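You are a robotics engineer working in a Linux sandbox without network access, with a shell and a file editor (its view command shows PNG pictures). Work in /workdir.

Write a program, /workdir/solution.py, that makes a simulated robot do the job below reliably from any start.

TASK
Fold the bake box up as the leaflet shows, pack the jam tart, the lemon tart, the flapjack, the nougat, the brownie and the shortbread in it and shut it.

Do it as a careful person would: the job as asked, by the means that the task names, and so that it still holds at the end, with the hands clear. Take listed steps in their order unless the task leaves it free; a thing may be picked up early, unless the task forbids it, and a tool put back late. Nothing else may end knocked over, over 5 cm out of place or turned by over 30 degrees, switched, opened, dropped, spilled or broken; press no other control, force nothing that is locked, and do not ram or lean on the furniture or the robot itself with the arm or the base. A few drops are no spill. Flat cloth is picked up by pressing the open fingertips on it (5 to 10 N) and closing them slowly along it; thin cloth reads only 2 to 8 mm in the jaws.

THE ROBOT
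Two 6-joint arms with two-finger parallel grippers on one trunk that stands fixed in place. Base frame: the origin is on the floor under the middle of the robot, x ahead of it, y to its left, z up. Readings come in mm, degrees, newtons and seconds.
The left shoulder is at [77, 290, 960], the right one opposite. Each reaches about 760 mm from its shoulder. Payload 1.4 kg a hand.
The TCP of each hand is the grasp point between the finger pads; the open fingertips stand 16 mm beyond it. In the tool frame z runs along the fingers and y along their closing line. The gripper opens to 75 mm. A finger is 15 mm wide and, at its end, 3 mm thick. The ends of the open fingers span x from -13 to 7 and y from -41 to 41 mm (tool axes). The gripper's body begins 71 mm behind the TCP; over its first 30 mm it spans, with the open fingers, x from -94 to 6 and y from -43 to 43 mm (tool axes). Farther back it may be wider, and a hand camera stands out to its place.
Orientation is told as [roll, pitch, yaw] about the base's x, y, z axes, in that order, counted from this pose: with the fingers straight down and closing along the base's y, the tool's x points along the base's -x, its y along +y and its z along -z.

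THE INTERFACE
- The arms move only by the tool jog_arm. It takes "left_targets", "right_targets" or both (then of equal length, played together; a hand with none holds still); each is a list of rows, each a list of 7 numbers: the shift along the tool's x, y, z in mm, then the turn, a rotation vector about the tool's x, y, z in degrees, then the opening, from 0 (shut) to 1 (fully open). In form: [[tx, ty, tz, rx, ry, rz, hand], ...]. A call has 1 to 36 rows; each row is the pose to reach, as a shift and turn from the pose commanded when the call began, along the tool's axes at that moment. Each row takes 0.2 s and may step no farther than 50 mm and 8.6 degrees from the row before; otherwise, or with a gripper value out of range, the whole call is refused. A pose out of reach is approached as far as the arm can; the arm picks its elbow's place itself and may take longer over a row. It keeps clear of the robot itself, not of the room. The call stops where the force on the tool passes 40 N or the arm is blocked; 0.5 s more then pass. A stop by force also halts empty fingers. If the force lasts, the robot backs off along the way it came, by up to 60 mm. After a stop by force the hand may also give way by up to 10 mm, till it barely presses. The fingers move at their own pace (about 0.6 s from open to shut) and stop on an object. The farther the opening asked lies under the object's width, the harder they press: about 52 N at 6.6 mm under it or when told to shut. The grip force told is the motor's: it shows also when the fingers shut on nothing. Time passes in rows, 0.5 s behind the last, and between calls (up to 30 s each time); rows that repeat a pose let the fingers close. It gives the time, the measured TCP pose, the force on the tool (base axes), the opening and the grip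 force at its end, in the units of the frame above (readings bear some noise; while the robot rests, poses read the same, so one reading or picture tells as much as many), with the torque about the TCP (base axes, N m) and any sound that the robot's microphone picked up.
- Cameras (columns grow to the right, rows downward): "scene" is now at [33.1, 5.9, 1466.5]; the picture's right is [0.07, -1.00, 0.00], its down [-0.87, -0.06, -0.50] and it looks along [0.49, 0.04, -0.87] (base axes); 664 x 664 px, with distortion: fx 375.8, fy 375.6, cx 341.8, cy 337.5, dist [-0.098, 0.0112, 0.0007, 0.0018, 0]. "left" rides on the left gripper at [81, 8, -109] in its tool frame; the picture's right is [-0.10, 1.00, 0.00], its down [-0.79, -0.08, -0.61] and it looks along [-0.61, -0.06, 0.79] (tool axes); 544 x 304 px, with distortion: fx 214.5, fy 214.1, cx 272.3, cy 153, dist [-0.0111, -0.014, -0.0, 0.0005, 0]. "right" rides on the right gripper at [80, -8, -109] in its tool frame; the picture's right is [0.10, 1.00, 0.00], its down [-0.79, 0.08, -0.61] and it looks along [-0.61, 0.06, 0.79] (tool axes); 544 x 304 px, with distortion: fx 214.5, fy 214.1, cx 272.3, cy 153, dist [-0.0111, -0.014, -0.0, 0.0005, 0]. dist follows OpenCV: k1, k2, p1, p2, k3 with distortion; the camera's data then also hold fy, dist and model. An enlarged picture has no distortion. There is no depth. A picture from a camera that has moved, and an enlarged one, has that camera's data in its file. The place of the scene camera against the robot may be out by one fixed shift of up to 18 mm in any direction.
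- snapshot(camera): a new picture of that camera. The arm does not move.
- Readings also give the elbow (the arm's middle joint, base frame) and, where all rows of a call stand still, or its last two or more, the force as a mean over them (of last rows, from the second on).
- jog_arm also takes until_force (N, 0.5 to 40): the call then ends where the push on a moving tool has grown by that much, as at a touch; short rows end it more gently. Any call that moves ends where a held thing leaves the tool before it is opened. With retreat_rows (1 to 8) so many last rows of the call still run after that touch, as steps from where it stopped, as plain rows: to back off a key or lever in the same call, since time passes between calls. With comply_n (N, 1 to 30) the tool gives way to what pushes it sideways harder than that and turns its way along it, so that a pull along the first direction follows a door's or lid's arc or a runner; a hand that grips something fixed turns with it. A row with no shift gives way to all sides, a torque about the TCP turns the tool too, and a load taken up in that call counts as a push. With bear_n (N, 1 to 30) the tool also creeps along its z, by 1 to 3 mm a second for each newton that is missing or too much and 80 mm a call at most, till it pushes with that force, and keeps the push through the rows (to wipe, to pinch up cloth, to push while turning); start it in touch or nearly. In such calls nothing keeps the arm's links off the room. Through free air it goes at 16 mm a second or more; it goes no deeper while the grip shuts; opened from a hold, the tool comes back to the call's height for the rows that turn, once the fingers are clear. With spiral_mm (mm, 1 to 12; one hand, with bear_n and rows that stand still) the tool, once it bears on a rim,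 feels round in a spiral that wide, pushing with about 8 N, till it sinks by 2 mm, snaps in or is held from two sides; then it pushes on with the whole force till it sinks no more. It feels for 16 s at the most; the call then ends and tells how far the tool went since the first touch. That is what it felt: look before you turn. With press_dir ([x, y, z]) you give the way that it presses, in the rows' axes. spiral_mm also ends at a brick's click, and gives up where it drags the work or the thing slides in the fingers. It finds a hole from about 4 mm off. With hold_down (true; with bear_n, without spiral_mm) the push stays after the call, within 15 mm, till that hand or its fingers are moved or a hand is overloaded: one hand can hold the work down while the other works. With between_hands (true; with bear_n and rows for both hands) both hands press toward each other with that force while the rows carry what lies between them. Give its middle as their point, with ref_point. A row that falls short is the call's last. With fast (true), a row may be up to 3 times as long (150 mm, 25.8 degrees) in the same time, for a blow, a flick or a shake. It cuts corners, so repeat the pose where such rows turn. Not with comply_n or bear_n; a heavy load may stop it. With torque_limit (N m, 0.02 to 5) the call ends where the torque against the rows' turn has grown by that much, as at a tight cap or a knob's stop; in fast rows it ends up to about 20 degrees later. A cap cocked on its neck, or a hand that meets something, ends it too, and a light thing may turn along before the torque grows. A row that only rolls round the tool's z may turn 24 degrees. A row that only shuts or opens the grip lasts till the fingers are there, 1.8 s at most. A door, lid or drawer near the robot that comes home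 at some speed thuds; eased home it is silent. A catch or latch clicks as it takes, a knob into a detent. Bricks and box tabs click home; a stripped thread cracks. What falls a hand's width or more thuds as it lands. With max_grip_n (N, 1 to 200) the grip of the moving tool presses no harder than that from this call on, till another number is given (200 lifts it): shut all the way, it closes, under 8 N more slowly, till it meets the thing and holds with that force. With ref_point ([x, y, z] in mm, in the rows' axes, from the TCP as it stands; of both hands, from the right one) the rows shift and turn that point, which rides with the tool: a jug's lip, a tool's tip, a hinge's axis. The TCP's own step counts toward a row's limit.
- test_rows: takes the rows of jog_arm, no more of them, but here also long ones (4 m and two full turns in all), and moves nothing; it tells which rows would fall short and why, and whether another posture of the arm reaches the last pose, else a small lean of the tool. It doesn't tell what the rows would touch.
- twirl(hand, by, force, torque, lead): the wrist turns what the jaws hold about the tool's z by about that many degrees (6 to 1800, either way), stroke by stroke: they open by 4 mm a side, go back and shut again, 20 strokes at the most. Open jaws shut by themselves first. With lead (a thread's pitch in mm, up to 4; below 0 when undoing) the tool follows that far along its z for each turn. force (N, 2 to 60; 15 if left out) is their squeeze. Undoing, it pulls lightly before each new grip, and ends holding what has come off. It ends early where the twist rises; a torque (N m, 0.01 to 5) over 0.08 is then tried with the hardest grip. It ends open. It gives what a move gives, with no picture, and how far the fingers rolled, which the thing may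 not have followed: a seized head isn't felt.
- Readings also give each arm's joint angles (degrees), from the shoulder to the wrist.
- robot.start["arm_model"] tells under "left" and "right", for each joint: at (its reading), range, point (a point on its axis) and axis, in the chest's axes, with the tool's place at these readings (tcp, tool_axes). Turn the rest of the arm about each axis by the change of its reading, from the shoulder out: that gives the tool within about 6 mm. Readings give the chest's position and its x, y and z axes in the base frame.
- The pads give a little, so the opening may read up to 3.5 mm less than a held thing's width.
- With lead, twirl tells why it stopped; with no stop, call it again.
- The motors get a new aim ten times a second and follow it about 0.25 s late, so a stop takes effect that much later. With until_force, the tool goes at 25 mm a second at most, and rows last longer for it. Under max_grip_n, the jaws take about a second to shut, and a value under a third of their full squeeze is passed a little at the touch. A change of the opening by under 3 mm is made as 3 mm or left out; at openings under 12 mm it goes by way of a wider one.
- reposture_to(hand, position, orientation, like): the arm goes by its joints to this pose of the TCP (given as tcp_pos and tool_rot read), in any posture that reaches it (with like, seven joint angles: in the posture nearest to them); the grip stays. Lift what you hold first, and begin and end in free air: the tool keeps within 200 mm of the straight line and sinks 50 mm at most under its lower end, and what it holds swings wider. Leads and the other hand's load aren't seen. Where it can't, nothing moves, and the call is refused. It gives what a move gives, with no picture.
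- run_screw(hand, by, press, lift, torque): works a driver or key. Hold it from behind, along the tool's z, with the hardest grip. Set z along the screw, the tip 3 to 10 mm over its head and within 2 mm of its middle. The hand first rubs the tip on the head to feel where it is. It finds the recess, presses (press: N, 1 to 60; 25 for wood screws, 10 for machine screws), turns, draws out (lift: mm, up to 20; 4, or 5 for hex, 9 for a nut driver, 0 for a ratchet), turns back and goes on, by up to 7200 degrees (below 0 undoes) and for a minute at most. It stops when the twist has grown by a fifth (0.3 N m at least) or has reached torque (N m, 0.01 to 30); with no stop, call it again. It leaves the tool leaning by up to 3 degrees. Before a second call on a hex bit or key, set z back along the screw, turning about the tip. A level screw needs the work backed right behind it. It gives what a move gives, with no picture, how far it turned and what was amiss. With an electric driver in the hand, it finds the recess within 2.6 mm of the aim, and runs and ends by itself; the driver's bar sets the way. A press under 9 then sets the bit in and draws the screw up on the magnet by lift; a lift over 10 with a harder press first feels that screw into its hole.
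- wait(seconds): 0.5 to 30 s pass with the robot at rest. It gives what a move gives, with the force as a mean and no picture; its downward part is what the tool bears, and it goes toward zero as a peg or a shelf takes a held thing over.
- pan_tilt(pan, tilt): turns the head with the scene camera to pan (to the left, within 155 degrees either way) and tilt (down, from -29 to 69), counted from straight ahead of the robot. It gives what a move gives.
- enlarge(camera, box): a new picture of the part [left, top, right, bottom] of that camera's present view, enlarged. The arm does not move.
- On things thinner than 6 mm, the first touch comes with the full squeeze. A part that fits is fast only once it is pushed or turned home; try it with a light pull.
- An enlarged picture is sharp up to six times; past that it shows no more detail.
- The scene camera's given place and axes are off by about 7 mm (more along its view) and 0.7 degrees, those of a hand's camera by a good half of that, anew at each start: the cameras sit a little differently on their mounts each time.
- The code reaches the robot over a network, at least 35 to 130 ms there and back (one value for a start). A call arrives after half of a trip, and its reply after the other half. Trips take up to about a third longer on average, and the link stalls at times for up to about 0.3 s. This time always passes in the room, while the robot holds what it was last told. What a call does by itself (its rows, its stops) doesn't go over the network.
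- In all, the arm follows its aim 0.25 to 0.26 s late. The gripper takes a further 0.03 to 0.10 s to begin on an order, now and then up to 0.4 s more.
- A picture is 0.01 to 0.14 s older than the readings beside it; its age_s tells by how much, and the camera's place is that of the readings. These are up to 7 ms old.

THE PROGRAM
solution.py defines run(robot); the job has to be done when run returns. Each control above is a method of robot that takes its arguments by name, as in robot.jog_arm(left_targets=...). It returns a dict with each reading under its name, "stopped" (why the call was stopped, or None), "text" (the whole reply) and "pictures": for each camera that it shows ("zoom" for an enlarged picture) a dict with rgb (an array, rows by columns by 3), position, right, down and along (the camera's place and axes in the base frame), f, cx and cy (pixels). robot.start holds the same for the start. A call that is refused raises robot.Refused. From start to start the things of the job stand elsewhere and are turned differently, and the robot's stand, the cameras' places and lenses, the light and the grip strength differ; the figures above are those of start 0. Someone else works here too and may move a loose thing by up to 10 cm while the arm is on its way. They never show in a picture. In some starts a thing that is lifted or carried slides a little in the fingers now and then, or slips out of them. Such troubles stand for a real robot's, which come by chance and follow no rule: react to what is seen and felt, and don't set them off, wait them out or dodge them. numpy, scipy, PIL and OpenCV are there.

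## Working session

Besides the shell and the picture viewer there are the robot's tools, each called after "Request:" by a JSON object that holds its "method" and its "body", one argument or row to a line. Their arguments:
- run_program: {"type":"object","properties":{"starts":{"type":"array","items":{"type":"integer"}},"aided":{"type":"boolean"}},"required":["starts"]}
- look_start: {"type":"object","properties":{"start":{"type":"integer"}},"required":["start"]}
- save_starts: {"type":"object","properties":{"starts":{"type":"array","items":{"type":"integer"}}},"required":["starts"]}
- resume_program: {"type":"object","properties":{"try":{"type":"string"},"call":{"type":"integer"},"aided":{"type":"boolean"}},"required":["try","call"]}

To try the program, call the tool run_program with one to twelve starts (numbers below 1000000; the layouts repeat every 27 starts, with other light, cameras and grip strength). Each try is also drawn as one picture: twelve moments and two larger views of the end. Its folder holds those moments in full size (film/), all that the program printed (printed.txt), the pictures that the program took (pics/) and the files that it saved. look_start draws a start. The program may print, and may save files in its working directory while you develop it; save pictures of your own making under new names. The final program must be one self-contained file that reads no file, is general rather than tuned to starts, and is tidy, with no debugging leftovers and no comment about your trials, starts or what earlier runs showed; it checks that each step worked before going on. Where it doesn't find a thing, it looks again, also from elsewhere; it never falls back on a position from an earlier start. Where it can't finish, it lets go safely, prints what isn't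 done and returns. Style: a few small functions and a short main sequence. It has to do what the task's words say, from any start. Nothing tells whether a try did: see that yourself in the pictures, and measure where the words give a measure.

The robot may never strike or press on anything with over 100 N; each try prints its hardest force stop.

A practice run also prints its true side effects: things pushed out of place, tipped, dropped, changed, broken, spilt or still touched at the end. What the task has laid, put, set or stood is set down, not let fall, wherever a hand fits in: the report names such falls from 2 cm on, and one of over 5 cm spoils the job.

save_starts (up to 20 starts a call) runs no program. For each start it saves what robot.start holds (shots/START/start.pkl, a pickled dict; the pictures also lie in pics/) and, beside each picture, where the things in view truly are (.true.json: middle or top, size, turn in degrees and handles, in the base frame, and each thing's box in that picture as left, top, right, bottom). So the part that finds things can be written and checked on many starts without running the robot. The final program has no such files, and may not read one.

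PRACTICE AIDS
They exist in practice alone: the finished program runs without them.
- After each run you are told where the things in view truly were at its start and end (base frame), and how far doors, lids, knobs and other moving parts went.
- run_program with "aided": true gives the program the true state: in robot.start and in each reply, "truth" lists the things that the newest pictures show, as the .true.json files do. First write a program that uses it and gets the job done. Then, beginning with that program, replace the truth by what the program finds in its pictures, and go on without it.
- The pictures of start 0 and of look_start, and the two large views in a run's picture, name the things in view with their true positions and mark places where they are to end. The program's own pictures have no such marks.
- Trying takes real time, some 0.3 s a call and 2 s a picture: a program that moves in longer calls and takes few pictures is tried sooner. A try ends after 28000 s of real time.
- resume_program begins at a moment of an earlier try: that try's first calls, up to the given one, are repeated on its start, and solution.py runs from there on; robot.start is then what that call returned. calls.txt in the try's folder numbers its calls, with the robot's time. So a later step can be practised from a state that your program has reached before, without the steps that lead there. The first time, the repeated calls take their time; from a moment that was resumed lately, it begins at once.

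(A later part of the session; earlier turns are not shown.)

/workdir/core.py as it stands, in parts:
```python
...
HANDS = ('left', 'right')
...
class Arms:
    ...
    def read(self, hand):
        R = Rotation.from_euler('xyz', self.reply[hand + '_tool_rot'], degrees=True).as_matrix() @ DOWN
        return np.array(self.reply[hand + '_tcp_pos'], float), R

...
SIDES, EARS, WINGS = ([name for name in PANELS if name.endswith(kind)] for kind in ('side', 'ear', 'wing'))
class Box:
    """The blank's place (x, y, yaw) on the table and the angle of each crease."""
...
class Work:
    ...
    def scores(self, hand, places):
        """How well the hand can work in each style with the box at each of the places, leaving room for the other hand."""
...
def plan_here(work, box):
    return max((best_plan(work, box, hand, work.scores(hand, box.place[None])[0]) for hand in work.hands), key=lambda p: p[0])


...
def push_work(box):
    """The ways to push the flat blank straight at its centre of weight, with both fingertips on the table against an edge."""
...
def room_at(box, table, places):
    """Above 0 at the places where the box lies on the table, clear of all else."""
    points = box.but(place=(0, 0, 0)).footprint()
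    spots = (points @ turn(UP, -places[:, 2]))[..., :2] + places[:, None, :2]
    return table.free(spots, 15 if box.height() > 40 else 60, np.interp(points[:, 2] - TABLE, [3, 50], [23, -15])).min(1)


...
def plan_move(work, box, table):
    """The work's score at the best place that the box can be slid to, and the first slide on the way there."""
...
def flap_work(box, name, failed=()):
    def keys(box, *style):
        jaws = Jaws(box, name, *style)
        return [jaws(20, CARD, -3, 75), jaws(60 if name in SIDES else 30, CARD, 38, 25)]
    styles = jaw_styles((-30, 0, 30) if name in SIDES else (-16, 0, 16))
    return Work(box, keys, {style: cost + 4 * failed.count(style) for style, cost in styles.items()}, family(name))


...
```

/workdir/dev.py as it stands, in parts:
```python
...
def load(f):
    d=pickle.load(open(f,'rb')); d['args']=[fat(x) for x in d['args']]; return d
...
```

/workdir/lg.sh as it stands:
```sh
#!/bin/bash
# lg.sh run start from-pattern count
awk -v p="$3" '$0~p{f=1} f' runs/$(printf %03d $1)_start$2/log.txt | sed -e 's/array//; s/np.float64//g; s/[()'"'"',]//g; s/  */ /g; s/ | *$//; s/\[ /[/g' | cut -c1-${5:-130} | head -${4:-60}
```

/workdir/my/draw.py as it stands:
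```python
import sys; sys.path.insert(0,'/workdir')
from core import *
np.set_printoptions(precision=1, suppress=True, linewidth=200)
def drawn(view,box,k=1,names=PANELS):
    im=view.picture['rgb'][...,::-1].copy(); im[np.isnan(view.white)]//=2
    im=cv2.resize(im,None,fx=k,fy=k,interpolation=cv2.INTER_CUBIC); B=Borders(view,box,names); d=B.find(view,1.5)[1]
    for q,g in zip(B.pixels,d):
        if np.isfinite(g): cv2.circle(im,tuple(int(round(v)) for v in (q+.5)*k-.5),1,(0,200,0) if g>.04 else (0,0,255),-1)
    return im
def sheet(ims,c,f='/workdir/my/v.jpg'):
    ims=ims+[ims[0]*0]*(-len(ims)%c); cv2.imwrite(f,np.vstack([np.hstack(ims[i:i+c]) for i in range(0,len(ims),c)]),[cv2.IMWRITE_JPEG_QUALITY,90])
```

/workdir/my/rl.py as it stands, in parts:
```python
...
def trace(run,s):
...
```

View /workdir/runs/084_start193/film.png

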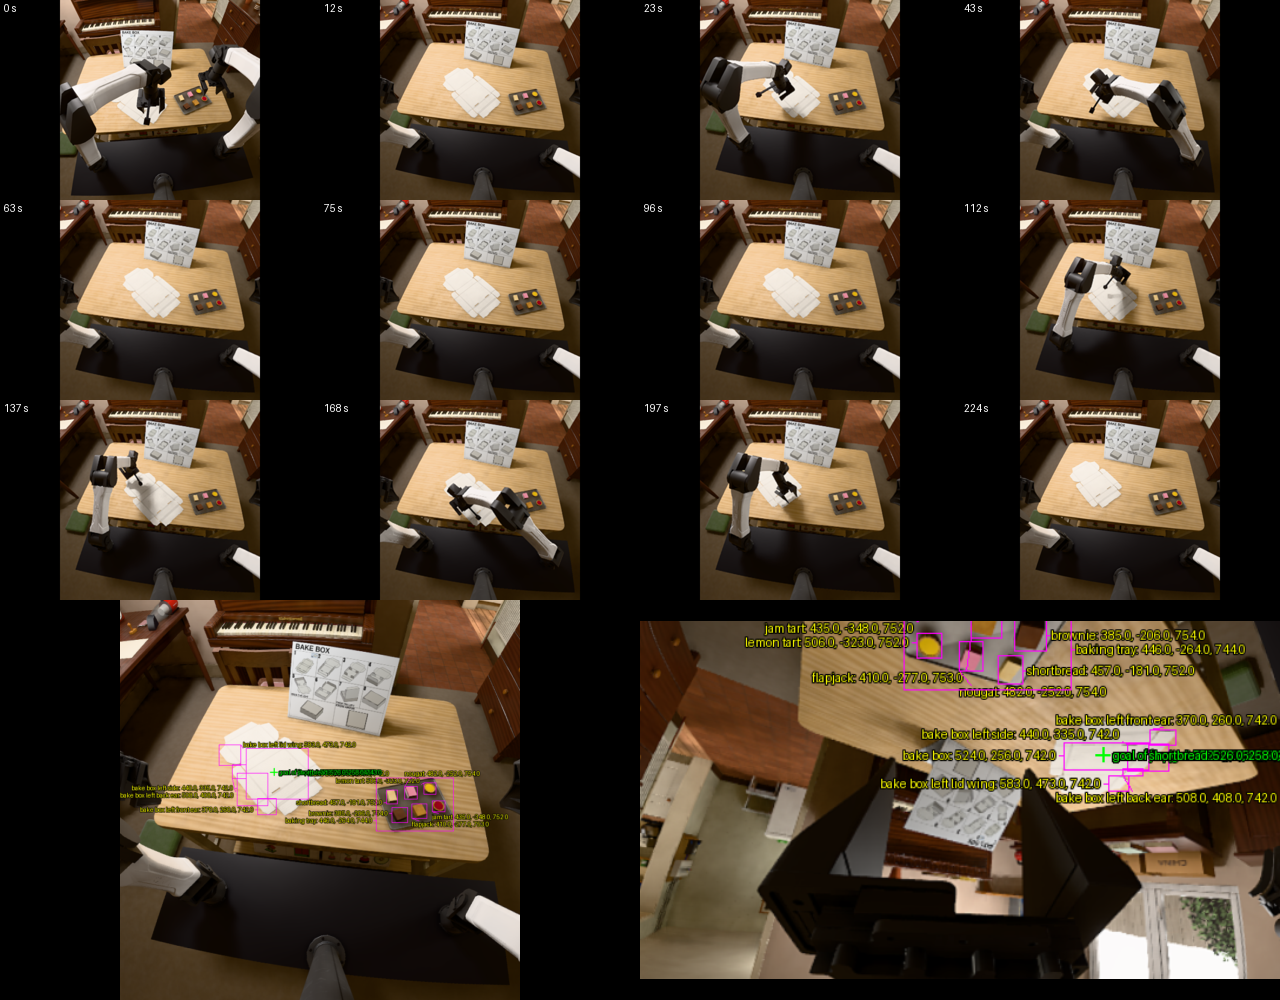

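```bash
cd /workdir && cat > my/p193.py <<'E'
import sys; sys.path.insert(0,'/workdir')
import dev,core,pickle,glob
from core import *
core.note=lambda *a:0
d='/workdir/runs/084_start193/'
x=pickle.load(open(d+'fixed.state','rb')); table=x['table']
for place in ((462,114,-40),(442,135,-41),(411,91,-40),(511,271,-40),(524,256,-43)):
    box=Box(place); w=push_work(box)
    print(place,'room',room_at(box,table,box.place[None]))
    for h in HANDS:
        s=w.scores(h,box.place[None])[0]
        print('  ',h,[round(float(max(v for v,st in zip(s,w.styles) if st[0]==hd))) for hd in (0,90,180,270)])
    for side in SIDES:
        f=flap_work(box,side); print('  ',side,plan_here(f,box),plan_move(f,box,table))
E
python3 my/p193.py; cat src/c_view.py
```

```text
(462, 114, -40) room [28.9]
   left [25, 25, 21, -3]
   right [-96, 25, -99, -192]
   left side (np.float64(12.909408054579092), 'right', (1, -20, -30), None) (np.float64(15.282673921001493), (array([-20.,  20.,   0.]), 'left', (180, 180, -36)))
   right side (np.float64(3.1592625596097044), 'right', (-1, 20, 30), None) (np.float64(25.0), (array([-60.,  40.,   0.]), 'left', (180, 180, -36)))
(442, 135, -41) room [53.2]
   left [25, 24, 21, 15]
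   right [-99, 25, -100, -194]
   left side (np.float64(12.038353601338645), 'right', (1, -20, -30), None) (np.float64(18.6330176847403), (array([-40., -40.,   0.]), 'left', (270, 180, -36)))
   right side (np.float64(11.993138636356935), 'left', (1, 0, 30), None) (np.float64(25.0), (array([-40.,  40.,   0.]), 'left', (180, 180, -36)))
(411, 91, -40) room [19.1]
   left [25, 22, 21, 21]
   right [-46, 24, -46, -141]
   left side (np.float64(12.908438783778049), 'right', (1, -20, 0), None) (np.float64(21.0), (array([100., 180.,   0.]), 'left', (90, 0, -24)))
   right side (np.float64(18.31657010901232), 'right', (-1, 10, 30), None) (np.float64(24.153191804561487), (array([-20.,  20.,   0.]), 'left', (180, 180, -36)))
(511, 271, -40) room [99.9]
   left [25, 25, 14, -36]
   right [-249, 23, -248, -343]
   left side (np.float64(-9.236433573625145), 'left', (1, -20, -30), None) (np.float64(21.0), (array([-100.,  100.,    0.]), 'left', (180, 180, -36)))
   right side (np.float64(4.743389155687101), 'left', (-1, 20, 30), None) (np.float64(25.0), (array([-80.,  60.,   0.]), 'left', (180, 180, -36)))
(524, 256, -43) room [68.2]
   left [25, 25, -1, -37]
   right [-246, 23, -244, -339]
   left side (np.float64(-13.228438459013372), 'left', (-1, -10, -30), None) (np.float64(-13.228438459013372), (array([0., 0., 0.]), 'left', (0, 0, 0)))
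   right side (np.float64(-1.3292169097261963), 'left', (1, 10, 30), None) (np.float64(-1.3292169097261963), (array([0., 0., 0.]), 'left', (0, 0, 0)))


CAMERAS = ('scene',) + HANDS
SLACK = np.r_[20, 20, 6, 0, 0, 1, 0.1, 0.1, 0, np.tile([2.5, 2.5, 2.5, 0.3, 0.3, 0.3], 2)]
BOARD = [level_grid((x, y, 880), 55, 55) for x in (5, 115) for y in range(-385, 386, 110)]


def mounted(view, mount):
    return view.moved(mount[:3], spun(mount[3:]), view.eye)


def match_camera(view, blank):
    """Fits a view to the blank, allowing for a camera that points some degrees off."""
    turned = [mounted(view, np.r_[0, 0, 0, spin @ view.axes]) for spin in level_grid(0, 4, 0.4).reshape(-1, 3)]
    turned.sort(key=lambda option: -support([option], blank, reach=3).sum())
    return max((match([option], blank, (10, 10, 2, 0, 0, 8, 0.7, 0.7, 0), (), 24, 4) for option in turned[:3]), key=lambda fit: agreement(*fit))


class Cameras:
    """Takes pictures. It knows how far each camera sits off its given place, and how to trim that while the arms are parked."""

    def __init__(self, arms):
        self.arms, self.robot, self.parked = arms, arms.robot, {}
        self.mounts, self.trims = ({camera: np.zeros(6) for camera in CAMERAS} for _ in range(2))

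    def placed(self, camera, picture):
        """The view in a picture, without what the arms hide."""
        view = View(picture)
        if camera in HANDS:
            (p, R), pose = self.arms.read(camera), self.arms.pose(camera)
            view.in_tool = view.moved(-p, R.T, p)
            view.eye, view.axes = (getattr(mounted(view.in_tool, self.mounts[camera]).moved(pose.p, pose.R), key) for key in ('eye', 'axes'))
        view.blank_out(sum((arm_parts(hand, self.arms.pose(hand))[:3 if hand == camera else None] for hand in HANDS), BOARD))
        return view

    def whole(self, camera):
        self.arms.wait(0.5)
        return self.placed(camera, self.robot.snapshot(camera=camera)['pictures'][camera])

    def enlarged(self, camera, points):
        """The view of these points from the head or a parked hand."""
        pixels, size = self.parked[camera].project(points), np.array(self.parked[camera].white.shape[::-1])
        corner = np.clip(pixels.min(0) - 5, 0, size - 60)
        frame = np.r_[corner, np.clip(pixels.max(0) + 5, corner + 50, size - 1)].astype(int).tolist()
        return mounted(self.placed(camera, self.robot.enlarge(camera=camera, box=frame)['pictures']['zoom']), self.trims[camera])

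    def watch(self, box, cameras=CAMERAS):
        """Enlarged views of the box."""
        self.arms.wait(0.5)
        points = np.vstack([box.footprint() + 30 * way for way in (X, -X, Y, -Y, UP)])
        return [self.enlarged(camera, points) for camera in cameras]

    def align(self, blank):
        """Trims the parked cameras until they show the blank at its true place."""
        for camera in CAMERAS:
            self.parked[camera], self.trims[camera] = self.whole(camera), np.zeros(6)
            view, = self.watch(blank, [camera])
            (seen,), there = match_camera(view, blank)
            keep('align', [view], blank, [seen], there, ())
            if agreement([seen], there) < 0.7:
                raise Trouble('the blank has been moved')
            seen = seen.along_with(there, blank)
            self.trims[camera] = np.r_[seen.eye - view.eye, spin_of(seen.axes.T @ view.axes)]
            self.parked[camera] = mounted(self.parked[camera], self.trims[camera])


def overviews(hand, box):
    """Varied poses from which a hand's camera has the whole blank in view."""
    idle = arm_balls(other(hand), [PARKED[other(hand)]])
    for roll, lean, v in ((-75, 0, 100), (-20, 20, 20), (25, -10, 100), (80, 10, 20)):
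        target, options = box.at(0, v), []
        azimuth = np.degrees(np.arctan2(*(target - SHOULDER[hand])[1::-1]))
        for tilt, far, share in itertools.product(range(-30, 41, 10), range(300, 520, 40), (1, 0.6)):
            pose = Pose(target, aim(azimuth, tilt, share * roll), 75, tool_point=[80 - 0.61 * far, 0, 0.79 * far - 109]).shifted(0 * UP)
            room = min(reach(hand, [pose]), pose.hull()[:, 2].min() - TABLE - 60, 600 - pose.hull()[:, 0].max(),
                       clearance(arm_balls(hand, [pose]), idle) - 60, 14)
            options.append((5 * room - far / 10 - 0.3 * abs(tilt - lean) + 20 * share, pose))
        yield max(options, key=lambda option: option[0])[1]


APEXES = np.array([[5, -39.2, 16], [5, 39.2, 16]])


def fingertips(views):
    """Where the open fingers end in a hand's pictures: they alone are dark in all of them."""
    light = np.max([view.rgb[..., 0] for view in views], 0)
    tips = []
    for corner in views[0].in_tool.project(APEXES).astype(int) - 32:
        patch = cv2.resize(light[corner[1]:, corner[0]:][:64, :64], None, fx=4, fy=4)
        rows, columns = np.nonzero(patch < (np.percentile(patch, 2) + np.median(patch)) / 2)
        tips.append(corner + np.array([columns[rows < rows.min() + 6].mean(), rows.min() - 2]) / 4 - 0.375)
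    return np.array(tips)


def sightings(cameras, box):
    """Views of the blank from several poses of each hand, with the hand and its joints' readings."""
    for hand in HANDS:
        for pose in overviews(hand, box):
            cameras.arms.travel(hand, pose)
            yield cameras.whole(hand), hand, cameras.arms.joints(hand) - cameras.arms.zero[hand]
        cameras.arms.park(hand)


def calibration(sights, box):
    """The blank at its true place, and for each hand the joints' zero errors and the camera's mount."""
    tips = {hand: fingertips([view for view, h, _ in sights if h == hand]) for hand in HANDS}
    spread = np.r_[15, 15, 1, np.tile([1.2, 1.5, 1.5, 2.5, 2, 2.5, 6, 6, 6, 0.4, 0.4, 0.4], 2)]

    def unpacked(x):
        return box.but(place=box.place + x[:3]), dict(zip(HANDS, x[3:].reshape(2, 2, 6)))

    def expected(errors, view, hand, joints):
        return mounted(view.in_tool, errors[hand][1]).moved(*forward(hand, joints + errors[hand][0]))

    def misfit(x):
        (blank, errors), terms = unpacked(x), [x / spread]
        for sight, seen, there in fits:
            told, true = expected(errors, *sight), seen.along_with(there, blank)
            terms += [(true.eye - told.eye + 100 * (true.axes[2] - told.axes[2])) / 2, spin_of(true.axes.T @ told.axes) / 0.5]
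        return np.concatenate(terms + [(mounted(view.in_tool, errors[h][1]).project(APEXES) - tips[h]).ravel() / 1.4 for view, h, _ in sights])
    x, fits = np.zeros(27), []
    for span in (72, 54, 24):
        x = least_squares(misfit, x, x_scale=spread, loss='cauchy', f_scale=3).x
        (blank, errors), fits = unpacked(x), []
        for sight in sights:
            view = expected(errors, *sight)
            view.white = sight[0].white
            seen, there = match([view], blank, np.array([30, 30, 6, 0, 0, 20, 4, 4, 0]) * span / 72, (), span, span / 6)
            fits += [(sight, *seen, there)] * int(agreement(seen, there) > 0.78)
    if min(sum(sight[1] == hand for sight, _, _ in fits) for hand in HANDS) < 2:
        raise Trouble('a hand camera does not see the blank')
    x = least_squares(misfit, x, x_scale=spread, loss='cauchy', f_scale=3).x
    note('cal %s rms %.2f' % (len(fits), np.sqrt(np.mean(misfit(x)[27:] ** 2))))
    return unpacked(x)
```

```bash
cd /workdir && ./lg.sh 84 190 '^1[5-9][0-9] ' 8; echo; ./lg.sh 84 190 '^11[89][0-9] ' 12; echo; ./lg.sh 84 190 '^16[5-9][0-9] ' 22; echo;  ./lg.sh 84 192 '^15[2-9][0-9] ' 32;  echo; ./lg.sh 84 194 '^18[89][0-9] ' 16; echo; ./lg.sh 84 199 '== shut' 40 200
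```

```text
156 #69 s5 0.99 [1 0 0] RS=18 | RS 18 
156 #69 plan 24 left -1 0 0 None
 TEXT stopped in row 14 left hand: the force on the tool passed its limit at 40 N the readings are from after the stop; the comman
174 #74 STOP stopped in row 14 left hand: the force on the tool passed its limit at 40 N the reading | RS 32 [437 240 -5 0] g 48.5
174 #74 TROUBLE the left arm was stopped: stopped in row 14 left hand: the force on the tool passed its limit at 40 N the readings
187 #83 s6 0.97 [0 0 0] RS=33
187 #83 05:44 == fold_flap right side 85
187 #83 plan 25 left 1 0 0 None


1665 #668 slid | [435 106 23 1] g 2.5 f 22
1674 #674 s53 0.91 [1 1 0]
1674 #674 plan 20 right 0 15 None
1681 #677 food54 ja[-7 -5 0]
1684 #680 felt 0.8
1690 #684 took it - - 42.0 | g 0.0 f 35
1696 #688 took it - - 42.0 | g 0.0 f 46
1702 #692 took it - - 42.0 | g 0.0 f 0
1702 #692 TROUBLE the fingers do not close on the pastry
1711 #699 s55 0.92 [1 1 0]
1711 #699 06:14 == pack jam tart
1711 #700 food56 br[2 3 2] fl[1 2 1] le[2 0 0] sh[2 2 5] no[1 1 3] ja[0 0 0]
1711 #700 picks [17 left 22 right]
1711 #700 plan 20 right 0 15 None
1720 #703 food57 ja[-3 -2 0]
1724 #706 felt 0.5
1729 #710 took it - - 2.6 | g 39.4 f 0
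1737 #715 put | g 39.4 f 1
1748 #719 food58 ja[-1 -2 0] br[2 3 2] fl[1 2 1] le[2 0 0] sh[3 2 0] no[1 2 3]
1748 #719 06:15 == pack lemon tart
1748 #720 food59 br[2 3 2] fl[1 2 1] le[2 0 0] sh[3 2 0] no[3 1 3]
1748 #720 picks [15 left 21 right]

1535 #653 slid | [343 185 -106 1] g 2.6 f 18
1543 #659 s54 0.89 [0 -1 0] | BW 22 
1543 #659 plan 18 left 180 15 None
1552 #662 food55 fl[-6 -5 2]
1552 #662 TROUBLE the flapjack is not where it was
1563 #669 s56 0.90 [0 -1 0]
1563 #669 06:12 == pack flapjack
1563 #670 food57 sh[2 1 1] no[1 2 4] fl[2 1 2] br[0 0 -2]
1563 #670 picks [16 left 16 right]
1563 #670 plan 10 -> 15 [-40. -20. 30.] left right side -1 0
1579 #674 slid | [305 164 -76 0] g 2.4 f 23
1588 #680 s58 0.90 [0 -3 0]
1588 #680 plan 15 right 180 25 None
1595 #683 food59 fl[-4 -8 87]
1598 #686 felt 1.1
 TEXT stopped in row 1 right hand: the held thing left the tool; the commanded pose is now the measured one
1601 #689 STOP stopped in row 1 right hand: the held thing left the tool; the commanded pose is now the | g 36.2 f 5
1603 #691 took it - - 1.2 | g 34.8 f 15
1607 #694 STOP stopped in row 1 right hand: the held thing left the tool; the commanded pose is now the | g 35.5 f 5
1608 #696 took it - - 0.2 | g 35.8 f 6
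1611 #699 STOP stopped in row 1 right hand: the held thing left the tool; the commanded pose is now the | g 34.6 f 7
1613 #701 took it - - -1.0 | g 37.0 f 3
1613 #701 TROUBLE the fingers do not close on the pastry
1622 #709 s60 0.90 [0 -2 0]
1622 #709 06:14 == pack flapjack
1622 #710 food61 sh[1 1 1] fl[1 1 0] no[1 2 4] br[0 0 -2]
1622 #710 picks [16 left 15 right]
1622 #710 plan 16 left 0 15 None
1632 #713 food62 fl[-1 -5 0]
1636 #716 felt 6.0
1640 #720 took it - - 2.6 | g 33.4 f 2
1648 #725 put | g 33.4 f 2

1882 #789 felt 1.4
1886 #793 took it - - 2.3 | g 39.7 f 1
1893 #798 put | g 39.7 f 1
1904 #802 food67 le[2 2 0] no[-6 -2 -1] sh[-3 -1 1] fl[-4 0 -3] br[-2 1 88]
1904 #802 06:18 == pack flapjack
1904 #803 food68 no[-4 -2 -1] sh[-3 -1 1] fl[-4 0 2] br[-2 1 -2]
1904 #803 picks [9 left 21 right]
1904 #803 plan 14 right 0 5 None
1911 #806 food69 fl[-23 96 -7]
1911 #806 TROUBLE the flapjack is not where it was
1920 #813 s70 0.83 [-1 4 0]
1920 #813 06:19 == pack flapjack
1920 #814 food71 no[-4 0 4] sh[-3 -1 1] fl[-3 -1 -2] br[-2 1 -2]
1920 #814 picks [21 right]
1920 #814 plan 14 right 0 5 None
1927 #817 food72 fl[-8 -6 -2]

1931 #870 06:20 == shut
1931 #870 plan 19 left 1 -10 -20 -1 0 0
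 TEXT stopped in row 13 right hand: the force on the tool passed its limit at 40 N the readings are from after the stop; the commanded pose is now the measured one
1953 #878 STOP stopped in row 13 right hand: the force on the tool passed its limit at 40 N the readin | LID 11 g 71.6 f 0
1953 #878 TROUBLE the left arm was stopped: stopped in row 13 right hand: the force on the tool passed its limit at 40 N the readings are from after the stop; the commanded pose is now the measured on
1967 #888 s77 0.80 [-2 1 -1] !BW=39 LID=1 | LID 3 
1967 #888 06:21 == shut
1967 #888 plan 20 left 1 -10 -20 -1 0 0
1994 #897 swung | LBE 90 LID 58 BW 90 
2001 #903 held | IW 99 LID 68 
2006 #910 tucked | LID 61 LF 104 
2008 #912 half | LID 65 LF 107 
2012 #918 lowered | LID 79 LF 99 [414 67 -11 0] 
2015 #920 out | LID 90 LF 91 
2057 #930 s78 0.77 [2 5 -1] BW=93 LID=89 RBE=83 | LID 94 LF 86 
2057 #931 end
2057 #931 06:23 END cpu 159 {LFE: 90 LS: 89 IW: 99 WT: 80 FW: 90 LBE: 90 RFE: 90 LLW: 89 LID: 94 LF: 86 BW: 89 RLW: 92 RBE: 89 RS: 90}
```

```bash
cd /workdir && cat src/c_seefood.py; cat my/rl.py; cat my/fv.py; cd my; python3 - <<'E'
from rl import *
last=None
for r in trace(84,190):
    if 640<r[0]<722 and 'jam tart' in r[5]:
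        x=r[5]['jam tart'].round()
        if last is None or abs(x-last).max()>1: print(r[0],r[1],x); last=x
last=None
for r in trace(84,192):
    if 640<r[0]<726 and 'flapjack' in r[5]:
        x=r[5]['flapjack'].round()
        if last is None or abs(x-last).max()>1: print(r[0],r[1],x); last=x
for r in trace(84,192):
    if 683<r[0]<704: print(r[0],r[1],r[2].get('time_s'),r[2].get('right_finger_gap'),r[2].get('right_finger_force'),r[2].get('right_tcp_pos'),(r[2].get('stopped') or '')[:40])
E
```

```text
class Pastry(NamedTuple):
    length: float
    width: float
    height: float
    colour: tuple
    slot: tuple


FOOD = {'jam tart': Pastry(42, 41, 17, (159, 4, 20), (-52, 29)), 'lemon tart': Pastry(42, 41, 17, (231, 189, 13), (52, 29)),
        'flapjack': Pastry(42, 36, 18, (182, 125, 34), (-52, -27)), 'nougat': Pastry(40, 30, 20, (226, 136, 148), (0, 30)),
        'brownie': Pastry(38, 38, 20, (94, 52, 19), (52, -27)), 'shortbread': Pastry(44, 28, 17, (219, 186, 120), (1, -26))}
TRAY, WOOD = TABLE + 4, np.array([201, 162, 106])


def balanced(view):
    """The view with its colours as logarithms, in the light in which the table's wood has its usual colour."""
    view, colours = copy.copy(view), view.colours(level_grid((450, 0, TABLE), 350, 10)[14:-14])
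    warm = np.vstack([colours[colours[..., 0] > 1.25 * colours[..., 2] + 9], WOOD])
    light = np.percentile(warm[warm[:, 0] > 0.6 * np.percentile(warm[:, 0], 93)], 58, axis=0) / WOOD
    view.rgb = np.log(view.rgb / light + 40).astype('f4')
    return view


def unlikeness(shades, name):
    """How far these shades are from a pastry's colour; red against green tells most. The tarts' fillings may shine."""
    tones, offs = np.array([[0.23, 1, 0], [0.23, -1, 1], [0.23, 0, -1]]), []
    for shine in (-10, 0, 25, 55) if 'tart' in name else [0]:
        own = np.log(np.clip(np.add(FOOD[name].colour, shine), 0, 255) + 40) @ tones
        offs.append(np.linalg.norm((shades @ tones - own) / ([1, 0.13, 1.1] + np.abs(own) * [0, 1.1, 1.1]), axis=-1))
    return np.min(offs, 0)


def find_food(view, allowed, before, known):
    """The spots of the pastries in sight, beside the known ones: each is a lone patch with its colour and outline, most likely where it was before."""
    view, grid, fits, spots = balanced(view), level_grid((450, 0, TRAY + 18), 450, 3), [], dict(known)
    shades = view.colours(grid)
    smooth = cv2.blur(shades, (5, 5)) + 0 * view.sample(view.project(grid))[..., None]
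    steps = [np.roll(smooth, np.rint(11 * polar(X, Y, angle)[:2]).astype(int), (0, 1)) for angle in range(0, 360, 15)] - smooth
    apart = np.nan_to_num(np.sort(np.sum(steps * unit(np.nansum(steps, 0) + 1e-6), -1), 0)[[3, 13]].min(0), nan=-1)
    for name in sorted(FOOD.keys() - known):
        scores = np.minimum(2 * apart, 0.35 + 0.1 * apart) - cv2.blur(unlikeness(shades, name), (7, 7)) - 9 * (allowed(grid[..., :2]) < 0)
        for _ in range(4):
            near = grid.reshape(-1, 3)[scores.argmax()]
            scores[np.linalg.norm(grid - near, axis=2) < 30] = -9
            score, spot = fit_pastry(view, name, near, 12)
            fits.append((score + np.interp(np.linalg.norm((spot - before[name])[:2]), [10, 30, 120, 160], [0.1, 0, 0, -0.1]) if name in before else score, spot, name))
    for score, spot, name in sorted(fits, key=lambda fit: -fit[0]):
        if score > 0 and name not in spots and all(np.linalg.norm((spot - taken)[:2]) > 28 for taken in spots.values()):
            spots[name] = spot
    return spots


def fit_pastry(view, name, near, span):
    """The spot (x, y, z of its foot, yaw) at which a pastry's outline fits the view best, after a score that is above 0 if it is there."""
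    length, width, height = FOOD[name][:3]
    foot, round_ = np.array([*near[:2], TRAY]), 'tart' in name
    corners = np.array([width / 2 * polar(X, Y, angle) for angle in range(0, 360, 45)] if round_
                       else list(itertools.product((-length / 2, length / 2), (-width / 2, width / 2), [0])))
    shifts, fits = level_grid(0, span, 1.5).reshape(-1, 1, 3), []
    unlike = unlikeness(view.colours(level_grid(foot + height * UP, 8, 4).reshape(-1, 3) + shifts), name).mean(1)
    far = 0.006 * np.maximum(0, np.linalg.norm(shifts[:, 0], axis=1) - 15)
    for yaw in range(0, 1 if round_ else 180, 5):
        low = foot + corners @ turn(UP, yaw).T
        high = view.eye + (low + height * UP - view.eye) * (view.eye[2] - TRAY) / (view.eye[2] - TRAY - height)
        outline = np.vstack([low, high])[ConvexHull(np.vstack([low, high])[:, :2]).vertices]
        runs = np.repeat(np.roll(outline, -1, 0) - outline, 5, 0)
        points = np.repeat(outline, 5, 0) + runs * np.tile(np.arange(0.1, 1, 0.2), len(outline))[:, None] + shifts
        inner, outer = (view.colours(points + k * unit(np.cross(runs, UP))) for k in (-2, 2))
        scores = np.average(np.sqrt(np.minimum(np.linalg.norm(inner - outer, axis=2), 0.8)), 1, np.linalg.norm(runs, axis=1)) - 0.3 * unlike - far
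        fits.append((scores.max() - unlike[scores.argmax()] - 0.25, *(foot + shifts[scores.argmax(), 0]), yaw))
    return max(fits)[0], np.array(max(fits)[1:])
import sys; sys.path.insert(0,'/workdir')
from dev import *
def trace(run,s):
    f=open('/workdir/runs/%03d_start%d/trace.bin'%(run,s),'rb'); an={}; rd={}
    while not os.path.exists('/workdir/runs/%03d_start%d/fixed.state'%(run,s)): run-=1
    zero=pickle.load(open('/workdir/runs/%03d_start%d/fixed.state'%(run,s),'rb'))['zero']
    off=pickle.load(open(sorted(glob.glob('/workdir/runs/%03d_start%d/0*.state'%(run,s)))[0],'rb'))['off']
    while True:
        try: n,name,r,a,true,food=pickle.load(f)
        except EOFError: return
        an.update(a); rd.update(r); A=Arms.__new__(Arms); A.reply=rd; A.zero=zero
        yield n,name,A,Box(true[:3]+off,an),true,food
def tips(A,h,box,name='front wall'):
    p=A.pose(h); J=Jaws(box,name,1,0,0); t=sorted([((J.foot-p.finger(k))@J.out,p.finger(k)[2]-TABLE) for k in(1,-1)])
    return np.array(t).ravel(), np.degrees(np.arcsin(p.R[:,2]@-J.out))
if __name__=='__main__':
    run,s,a,b=map(int,sys.argv[1:5]); h=sys.argv[5]; step=int(sys.argv[6]) if len(sys.argv)>6 else 1
    for n,name,A,box,true,food in trace(run,s):
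        if a<=n<=b and name=='jog_arm' and (n%step==0 or A.reply['stopped']):
            t,tilt=tips(A,h,box)
            print(n,'o %.0f,%.0f i %.0f,%.0f'%tuple(t),'t%.0f f%.0f'%(tilt,A.reply[h+'_finger_force']),'|',*('%.0f'%box.angles[k] for k in('front wall','wall top','inner wall')),*([np.round(A.reply[h+'_force'])] if len(sys.argv)>7 else []),'S'*bool(A.reply['stopped']))
from draw import *
from dev import load
import sys
ims=[]
for a in sys.argv[2:]:
    r,s,n=map(int,a.split(':')); d=load('/workdir/runs/%03d_start%d/%03d_food.pkl'%(r,s,n)); v,found=d['args'][:2]
    im=v.picture['rgb'][...,::-1].copy(); im[np.isnan(v.white)]//=2
    for k,x in found.items(): p=tuple(v.project(x[:3]+18*UP).astype(int).tolist()); cv2.circle(im,p,4,(0,255,0),1); cv2.putText(im,k[:2],p,0,.5,(0,255,0))
    for k in d['food']: cv2.circle(im,tuple(v.project(d['food'][k][:3]).astype(int).tolist()),14,(0,0,255),1)
    ims.append(cv2.resize(im,(450,int(450*im.shape[0]/im.shape[1]))))
H=max(i.shape[0] for i in ims); sheet([np.pad(i,((0,H-i.shape[0]),(0,0),(0,0))) for i in ims],int(sys.argv[1]))
641 enlarge [ 431. -115.  752.  -65.]
678 jog_arm [ 454. -135.  752.  -64.]
709 jog_arm [ 456. -133.  752.  -65.]
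711 jog_arm [379. 111. 815.   3.]
713 jog_arm [377. 110. 799.   3.]
714 jog_arm [378. 111. 777.   3.]
715 jog_arm [378. 112. 761.   3.]
716 jog_arm [379. 113. 751.   4.]
641 enlarge [335. -81. 753. -27.]
660 jog_arm [ 342. -120.  753.  -27.]
689 jog_arm [ 343. -120.  753.  -30.]
691 jog_arm [ 346. -118.  753.  -30.]
699 jog_arm [ 345. -116.  753.  -30.]
719 jog_arm [ 347. -114.  753.  -31.]
721 jog_arm [267. 204. 818. -77.]
723 jog_arm [266. 205. 802. -77.]
724 jog_arm [266. 204. 778. -77.]
725 jog_arm [268. 204. 763. -77.]Traceback (most recent call last):
  File "<stdin>", line 13, in <module>
AttributeError: 'Arms' object has no attribute 'get'
```

```bash
cd /workdir/my && python3 fv.py 3 84:190:54 84:190:57 84:192:55 84:192:59 84:192:62 84:194:69; cd ..; grep -B8 -A3 '#493 TROUBLE' runs/084_start190/log.txt | cut -c1-150
```

```text
1210 #488   rolled | IW 27 WT 98 FW 90  g 32.2 f 2
   TEXT right hand out of reach, approached as far as the arm can: row 9 (row 9: the arm would meet the other arm; short by 6.0 mm and 2.0 degrees)
1212 #489 STOP  can: row 9 (row 9: the arm would meet the other arm; short by 6.0 mm and 2.0 degrees) | IW 63 WT 94 BW 2  g 22.1 f 34
1216 #491   squeezed 18.4 | IW 103 WT 78  g 8.8 f 31
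    heard: click, click
1219 #492   dragged 13.7 | IW 100 WT 80 BW -0  g 12.3 f 19
   TEXT stopped in row 4 (right hand): the force on the tool passed its limit at 40 N (the readings are from after the stop); the commanded pose is no
1221 #493 STOP stopped in row 4 (right hand): the force on the tool passed its limit at 40 N (the reading |   g 21.8 f 0
1221 #493 TROUBLE the right arm was stopped: stopped in row 4 (right hand): the force on the tool passed its limit at 40 N (the readings are from afte
1238 #504   s37 0.84 [0 1 0] FW=87 !WT=92 !IW=17 LFE=84 !RFE=78 |   
1238 #504 06:06 == lock_front () |   
1244 #508   s38 0.83 [0 1 0]  |   
```

View /workdir/my/v.jpg

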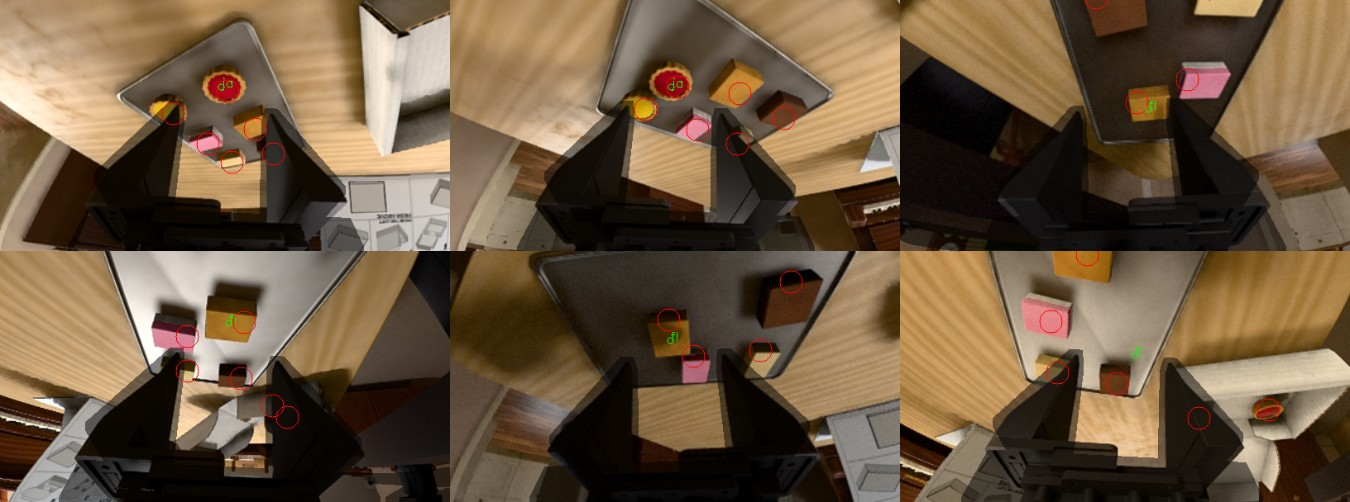

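```bash
cd /workdir && python3 - <<'E'
import re,glob,collections
c=collections.Counter(); bad=[]
for f in sorted(glob.glob('runs/0[78][0-9]_*/log.txt')):
    if int(f[5:8])<77: continue
    for l in open(f):
        m=re.search(r'food(\d+) (.*)\|',l)
        if not m: continue
        it=re.findall(r'(\w\w)\[([-\d ]+)\]',m[2]); kind='hand' if len(it)==1 and 'plan' in prev else 'scene'
        for n,v in it:
            v=list(map(int,v.split()))
            if n in('fl','no','sh') and len(v)==3 and max(map(abs,v[:2]))<20:
                c[kind,n,abs(v[2])>45]+=1
                if abs(v[2])>45: bad.append((f[5:17],m[1],kind,n))
        prev=l
        continue
    
E
python3 - <<'E'
import re,glob,collections,os
os.chdir('/workdir')
c=collections.Counter(); bad=[]
for f in sorted(glob.glob('runs/0[78][0-9]_*/log.txt')):
    if int(f[5:8])<77: continue
    L=open(f).read().split('\n')
    for prev,l in zip(L,L[1:]):
        m=re.search(r'food(\d+) (.*)\|',l)
        if not m: continue
        it=re.findall(r'(\w\w)\[([-\d ]+)\]',m[2]); kind='hand' if len(it)==1 and 'plan' in prev else 'scene'
        for n,v in it:
            v=list(map(int,v.split()))
            if n in('fl','no','sh') and len(v)==3 and max(map(abs,v[:2]))<20 and 'put' not in prev:
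                c[kind,n,abs(v[2])>45]+=1
                if abs(v[2])>45: bad.append((f[5:17],m[1],kind,n))
print(sorted(c.items())); print(bad)
E
cd my; cat gj.py; python3 gj.py 84 all
```

```text
[(('hand', 'fl', False), 34), (('hand', 'fl', True), 2), (('hand', 'no', False), 32), (('hand', 'sh', False), 30), (('scene', 'fl', False), 196), (('scene', 'fl', True), 6), (('scene', 'no', False), 235), (('scene', 'sh', False), 308), (('scene', 'sh', True), 1)]
[('081_start165', '56', 'scene', 'fl'), ('081_start165', '61', 'scene', 'fl'), ('081_start165', '66', 'scene', 'fl'), ('081_start176', '64', 'hand', 'fl'), ('082_start145', '6', 'scene', 'fl'), ('082_start176', '6', 'scene', 'fl'), ('082_start184', '9', 'scene', 'sh'), ('083_start145', '6', 'scene', 'fl'), ('084_start192', '59', 'hand', 'fl')]
import pickle,glob,sys,re,numpy as np
def trace(f):
    f=open(f,'rb')
    while True:
        try: yield pickle.load(f)
        except EOFError: return
for d in sorted(glob.glob('../runs/%03d_*'%int(sys.argv[1]))):
    T={n:(name,r,f) for n,name,r,a,b,f in trace(d+'/trace.bin')}
    for m in re.finditer(r'#(\d+) +took (\w+(?: tart)?) \S+ \S+ (\S+) .* g (\S+)',open(d+'/log.txt').read()):
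        n=int(m[1]); size=float(m[3])+float(m[4]); h=min(('left','right'),key=lambda h:T[n][1][h+'_finger_gap'])
        row=[]
        for k in range(n-3,n+9):
            r=T[k][1]
            if h+'_finger_gap' not in r or T[k][0]=='enlarge': continue
            c=size-r[h+'_finger_gap']
            if k>n and c<0: break
            row.append((c,'%.1f/%.0f@%.0f%s'%(c,r[h+'_finger_force'],r[h+'_tcp_pos'][2]-T[n][1][h+'_tcp_pos'][2],'(%.1fs)'%(r['time_s']-T[k-1][1]['time_s']) if k==n-1 else '')))
        cs=[c for c,_ in row[3:]]
        if len(sys.argv)>2 or np.ptp(cs)>1 or max(cs)>7.2: print(d.split('start')[1],m[2][:2],' '.join(s for _,s in row))
189 it -20.8/0@1 -20.8/0@1 -0.8/0@0(0.9s) 3.0/1@0 3.0/2@66 3.0/1@49 3.0/1@29 3.0/1@12
189 it -19.5/0@0 -19.5/0@-0 -0.8/0@0(1.0s) 3.0/1@0 3.0/2@60 3.0/1@48 3.0/2@29 3.0/1@12
189 it -19.5/0@-0 -19.5/0@-0 -0.5/0@0(1.0s) 3.0/2@0 3.0/2@64 3.0/2@47 3.0/2@29 3.0/2@12
189 it -20.0/0@-2 -20.0/0@-0 -0.2/0@0(0.9s) -0.2/1@0
189 it -10.2/0@-0 -10.2/0@-0 -0.2/0@-0(0.9s) 4.8/4@0 4.8/4@0 4.8/4@66 4.8/4@45 4.8/4@26 4.8/5@13
189 it -20.0/0@-1 -20.0/0@0 -1.0/0@-0(0.9s) 2.8/2@0 2.8/2@66 2.8/2@50 2.8/2@27 2.8/2@11
189 it -20.0/0@1 -20.0/0@0 -0.2/0@0(1.0s) 3.5/2@0 3.5/2@69 3.5/2@51 3.5/2@29 3.5/3@12
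190 it -21.1/0@-3 -21.1/0@-1 -1.0/0@-1(1.1s) 42.0/35@0
190 it -10.3/0@1 -10.3/0@1 -0.2/0@1(1.0s) 42.0/46@0
190 it -9.7/0@1 -9.7/0@1 -0.6/0@-1(0.9s) 42.0/0@0 42.0/0@0 26.0/0@-0
190 it -20.5/3@-2 -19.1/2@-0 -0.2/0@0(1.0s) 2.6/0@0 2.6/1@68 2.6/1@51 2.6/1@30 2.6/1@12
190 it -20.0/0@-1 -20.0/0@-1 -1.0/0@0(1.1s) 2.7/1@0 2.7/1@68 2.7/1@51 2.7/2@24 2.7/2@13
190 it -19.6/0@-3 -19.6/0@-1 -0.6/0@-1(1.1s) 2.2/1@0 2.2/1@67 2.2/1@50 2.2/2@27 2.2/2@12
190 it -19.5/0@5 -19.5/0@1 -0.6/0@-0(1.1s) 3.1/2@0 3.1/2@71 3.1/2@54 3.1/2@33 3.1/2@12
190 it -19.6/0@-1 -19.6/0@-0 -0.6/0@-0(1.5s) 3.2/3@0 3.2/2@65 3.2/2@51 3.2/2@25 3.2/2@11
190 it -20.0/0@-4 -20.0/0@-1 0.8/2@-0(1.5s) 0.8/2@0
190 it -10.2/0@-6 -10.2/0@-1 -0.2/0@0(0.9s) 2.7/2@0 2.7/1@60 2.7/2@42 2.7/1@22 2.7/2@5
191 it -21.0/0@-3 -21.0/0@-2 0.0/0@0(0.9s) 3.5/2@0 3.5/2@62 3.5/2@47 3.5/3@23 3.5/2@6
191 it -19.6/0@-3 -19.6/0@0 -0.7/0@0(1.0s) 2.1/1@0 2.1/1@63 2.1/1@45 2.1/0@22 2.1/1@7
191 it -21.3/0@-0 -21.3/0@-0 -0.3/0@-0(1.0s) 4.6/4@0 4.6/4@0 4.6/4@69 4.6/4@53 4.6/4@29 4.6/4@11
191 it -20.2/0@-0 -20.2/0@0 -0.2/1@-0(0.9s) 3.2/2@0 3.2/3@66 3.2/3@52 3.2/3@27 3.2/3@11
191 it -19.7/0@-0 -19.7/0@-0 -0.5/0@-0(1.0s) 3.0/2@0 3.0/2@73 3.0/2@54 3.0/2@32 3.0/2@16
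191 it -20.0/0@-2 -20.0/0@-0 -0.1/1@-0(1.0s) 5.2/4@0 5.2/4@0 5.2/4@71 5.2/4@54 5.2/4@31 5.2/4@13
192 it -20.9/0@-3 -20.9/0@-0 -1.0/0@-0(1.0s) 2.6/1@0 2.6/2@61 2.6/2@44 2.6/2@20 2.6/2@4
192 it -20.9/0@0 -20.9/0@0 -1.0/0@0(1.1s) 1.9/0@0 6.2/5@68 6.2/4@52 6.2/4@28 6.2/4@12
192 it -19.9/0@-1 -0.2/5@-0 -0.2/5@-0(0.8s) 1.2/15@0
192 it -9.8/0@0 0.5/5@0 0.5/5@0(0.9s) 0.2/6@0
192 it -9.6/0@-0 1.4/7@-0 -1.0/4@-0(1.4s) -1.0/3@0
192 it -21.1/0@-4 -21.1/0@-3 -1.0/0@-0(1.0s) 2.6/2@0 2.6/2@61 2.6/2@45 2.6/2@21 2.6/2@6
192 it -20.0/0@-1 -20.0/0@-0 -0.1/0@-0(1.0s) 4.7/4@0 4.7/4@0 4.7/4@67 4.7/5@52 4.7/4@29 4.7/5@13
192 it -20.3/0@-0 -20.3/0@-0 -0.2/0@-0(1.0s) 3.2/2@0 3.2/2@64 3.2/3@47 3.2/3@26 3.2/2@10
192 it -19.8/0@-2 -19.8/0@-0 -0.9/0@-0(1.2s) 2.0/2@0 2.0/1@68 2.0/1@50 2.0/1@30 2.0/1@13
194 it -18.8/0@1 -18.8/0@0 -0.9/0@0(1.0s) 3.0/2@0 3.0/1@68 3.0/2@51 3.0/1@27 3.0/2@16
194 it -19.8/0@-5 -19.8/0@-0 -0.6/0@-0(1.0s) 2.3/1@0 2.3/0@64 2.3/1@48 2.3/1@28 2.3/1@12
194 it -20.1/0@-6 -20.1/0@-3 -0.9/0@0(0.9s) 2.6/2@0 2.6/2@61 2.6/2@48 2.6/2@22 2.6/2@6
194 it -20.2/0@-3 -20.2/0@-0 -1.0/0@0(1.0s) 1.9/2@0 1.9/1@66 1.9/1@51 1.9/2@28 1.9/1@14
194 it -19.6/0@-0 -19.6/0@-0 -0.7/0@-1(1.0s) 2.2/2@0 2.2/2@65 2.2/2@49 2.2/1@28 2.2/2@12
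194 it -19.7/0@-4 -19.7/0@-4 -0.5/0@-4(1.0s) 2.1/2@0 2.1/2@65 2.1/1@51 2.1/2@28 2.1/2@13
195 it -21.0/0@-0 -21.0/0@-0 0.0/0@-0(1.0s) 2.8/0@0 2.8/1@68 2.8/1@52 2.8/1@28 2.8/1@13
195 it -20.2/0@0 -20.2/0@1 -0.1/0@0(0.9s) 3.6/2@0 3.6/2@67 3.6/2@49 3.6/2@28 3.6/1@11
195 it -20.2/0@-1 -20.2/0@-0 -0.1/0@-0(0.9s) 4.2/3@0 4.2/2@0 4.2/2@65 4.2/2@49 4.2/3@28 4.2/2@10
195 it -20.1/0@-2 -20.1/0@-2 -1.0/0@-0(0.9s) 2.8/2@0 2.8/2@66 2.8/2@50 2.8/2@28 2.8/1@11
195 it -20.2/0@-6 -20.2/0@-2 -0.2/0@-0(0.9s) 5.1/4@0 5.1/4@0 5.1/4@62 5.1/4@47 5.1/4@24 5.1/4@11
195 it -20.0/0@-3 -20.0/0@-0 -0.1/0@-0(1.0s) 3.5/2@0 3.5/2@64 3.5/3@49 3.5/2@23 3.5/2@9
196 it -20.8/0@-4 -20.8/0@0 -0.8/0@0(1.0s) 2.0/1@0 2.0/1@65 2.0/1@49 2.0/2@26 2.0/2@11
196 it -20.1/0@-3 -20.1/0@-1 -0.1/0@-0(1.1s) 5.0/3@0 5.0/3@0 5.0/2@64 5.0/3@48 5.0/3@26 5.0/3@10
196 it -19.9/0@-1 -19.9/0@-0 -0.9/0@0(1.0s) 2.0/1@0 2.0/1@66 2.0/1@50 2.0/1@27 2.0/1@11
196 it -19.9/0@-5 -19.9/0@0 -0.9/0@-0(1.0s) 1.8/1@0 1.9/1@63 1.9/1@46 1.9/1@26 1.8/2@10
196 it -20.1/0@-9 -20.1/0@-6 -0.1/0@-1(1.0s) 3.7/3@0 3.7/2@60 3.7/2@43 3.7/2@20 3.7/2@4
196 it -20.0/0@-7 -20.0/0@-2 0.0/0@-3(1.0s) 5.9/4@0 5.9/3@-1 5.9/4@57 5.9/4@42 5.9/3@21 5.9/4@7
197 it -21.0/0@-4 -21.0/0@-1 -1.1/0@-0(1.1s) 3.4/2@0 6.4/3@65 6.4/4@48 6.4/4@28 6.4/4@11
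197 it -19.9/0@-0 -19.9/0@-0 -0.8/0@-0(1.0s) 2.0/1@0 2.0/1@63 2.0/0@49 2.0/1@24 2.0/1@9
197 it -20.2/0@-0 -20.2/0@0 0.0/0@-0(1.0s) 3.6/1@0 3.6/2@69 3.6/2@50 3.6/2@27 3.6/2@14
197 it -19.6/0@-4 -19.6/0@0 -0.6/0@0(1.0s) 2.2/2@0 2.2/1@68 2.2/1@65 2.2/1@48 2.2/1@24 2.2/1@16
197 it -19.7/0@-0 -19.7/0@0 -0.9/0@0(1.1s) 1.9/1@0 1.9/2@66 1.9/1@44 1.9/1@30 1.9/1@11
197 it -19.6/0@-1 -19.6/0@-0 -0.5/0@-0(1.1s) 4.0/2@0 4.0/3@72 4.0/2@64 4.0/2@52 4.0/2@30 4.0/2@12
198 it -20.6/0@-3 -20.6/0@0 -0.6/0@0(1.0s) 2.2/1@0 2.2/1@64 2.2/0@48 2.2/1@26 2.2/1@9
198 it -20.8/0@-0 -20.8/0@-0 -0.8/0@0(1.0s) 2.2/1@0 2.2/1@65 2.2/1@50 2.2/1@26 2.2/1@12
198 it -20.0/0@-5 -20.0/0@-1 -1.0/0@0(1.0s) 2.6/2@0 2.8/2@65 2.8/2@48 2.8/2@26 2.8/2@11
198 it -20.0/0@-2 -20.0/0@0 0.0/1@0(1.0s) 4.4/4@0 4.4/4@0 4.4/4@66 4.4/4@50 4.4/3@26 4.4/4@8
198 it -20.0/0@-2 -20.0/0@-3 0.0/0@-1(1.0s) 4.6/4@0 4.6/4@0 4.6/4@64 4.6/5@49 4.6/5@26 4.6/5@11
198 it -20.0/0@-1 -20.0/0@-0 -0.8/0@-0(1.0s) 2.0/1@0 5.2/3@68 5.2/4@50 5.2/4@30 5.2/4@13
199 it -20.6/0@0 -20.6/0@0 -0.6/0@0(0.9s) 2.3/1@0 2.3/1@67 2.3/1@53 2.3/1@29 2.3/1@16
199 it -20.1/0@-0 -20.1/0@-1 0.0/0@-0(1.1s) 2.6/2@0 2.6/2@66 2.6/1@48 2.6/1@28 2.6/1@10
199 it -19.8/0@-2 -19.8/0@-0 -0.9/0@0(1.0s) 2.0/2@0 2.0/1@69 2.0/1@54 2.0/2@31 2.0/1@14
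199 it -19.4/0@-0 -19.4/0@-0 -0.6/0@0(1.0s) 2.3/2@0 2.3/2@69 2.3/2@52 2.3/2@30 2.3/1@14
199 it -20.3/0@-0 -20.3/0@-0 -0.3/0@-0(1.0s) 3.5/2@0 3.5/3@69 3.5/2@52 3.5/2@30 3.5/3@12
199 it -20.1/0@0 -20.1/0@0 -0.1/0@-0(0.9s) 3.7/3@0 3.7/3@70 3.7/3@57 3.7/2@30 3.7/3@15
200 it -19.2/0@0 -19.2/0@0 -0.2/0@0(1.0s) 2.5/0@0 2.5/1@64 2.5/1@50 2.5/1@24 2.5/1@16
200 it -20.0/0@2 -20.0/0@1 0.0/0@0(1.0s) 2.8/1@0 2.8/1@68 2.8/1@49 2.8/1@28 2.8/1@14
200 it -19.8/0@0 -19.8/0@-0 -0.8/0@0(1.0s) 2.0/1@0 2.0/1@74 2.0/1@58 2.0/1@33 2.0/2@18
200 it -20.0/0@-0 -20.0/0@0 -0.2/0@0(1.0s) 3.5/1@0 3.5/2@72 3.5/2@56 3.5/2@32 3.5/2@16
200 it -19.5/0@2 -19.5/0@2 -0.5/0@0(1.0s) 2.2/1@0 2.2/1@69 2.2/2@52 2.2/2@31 2.2/1@15
200 it -19.5/0@-3 -19.5/0@-1 -0.5/0@-1(1.1s) 3.5/2@0 3.5/2@71 3.5/2@68 3.5/2@52 3.5/2@27 3.5/2@12
```

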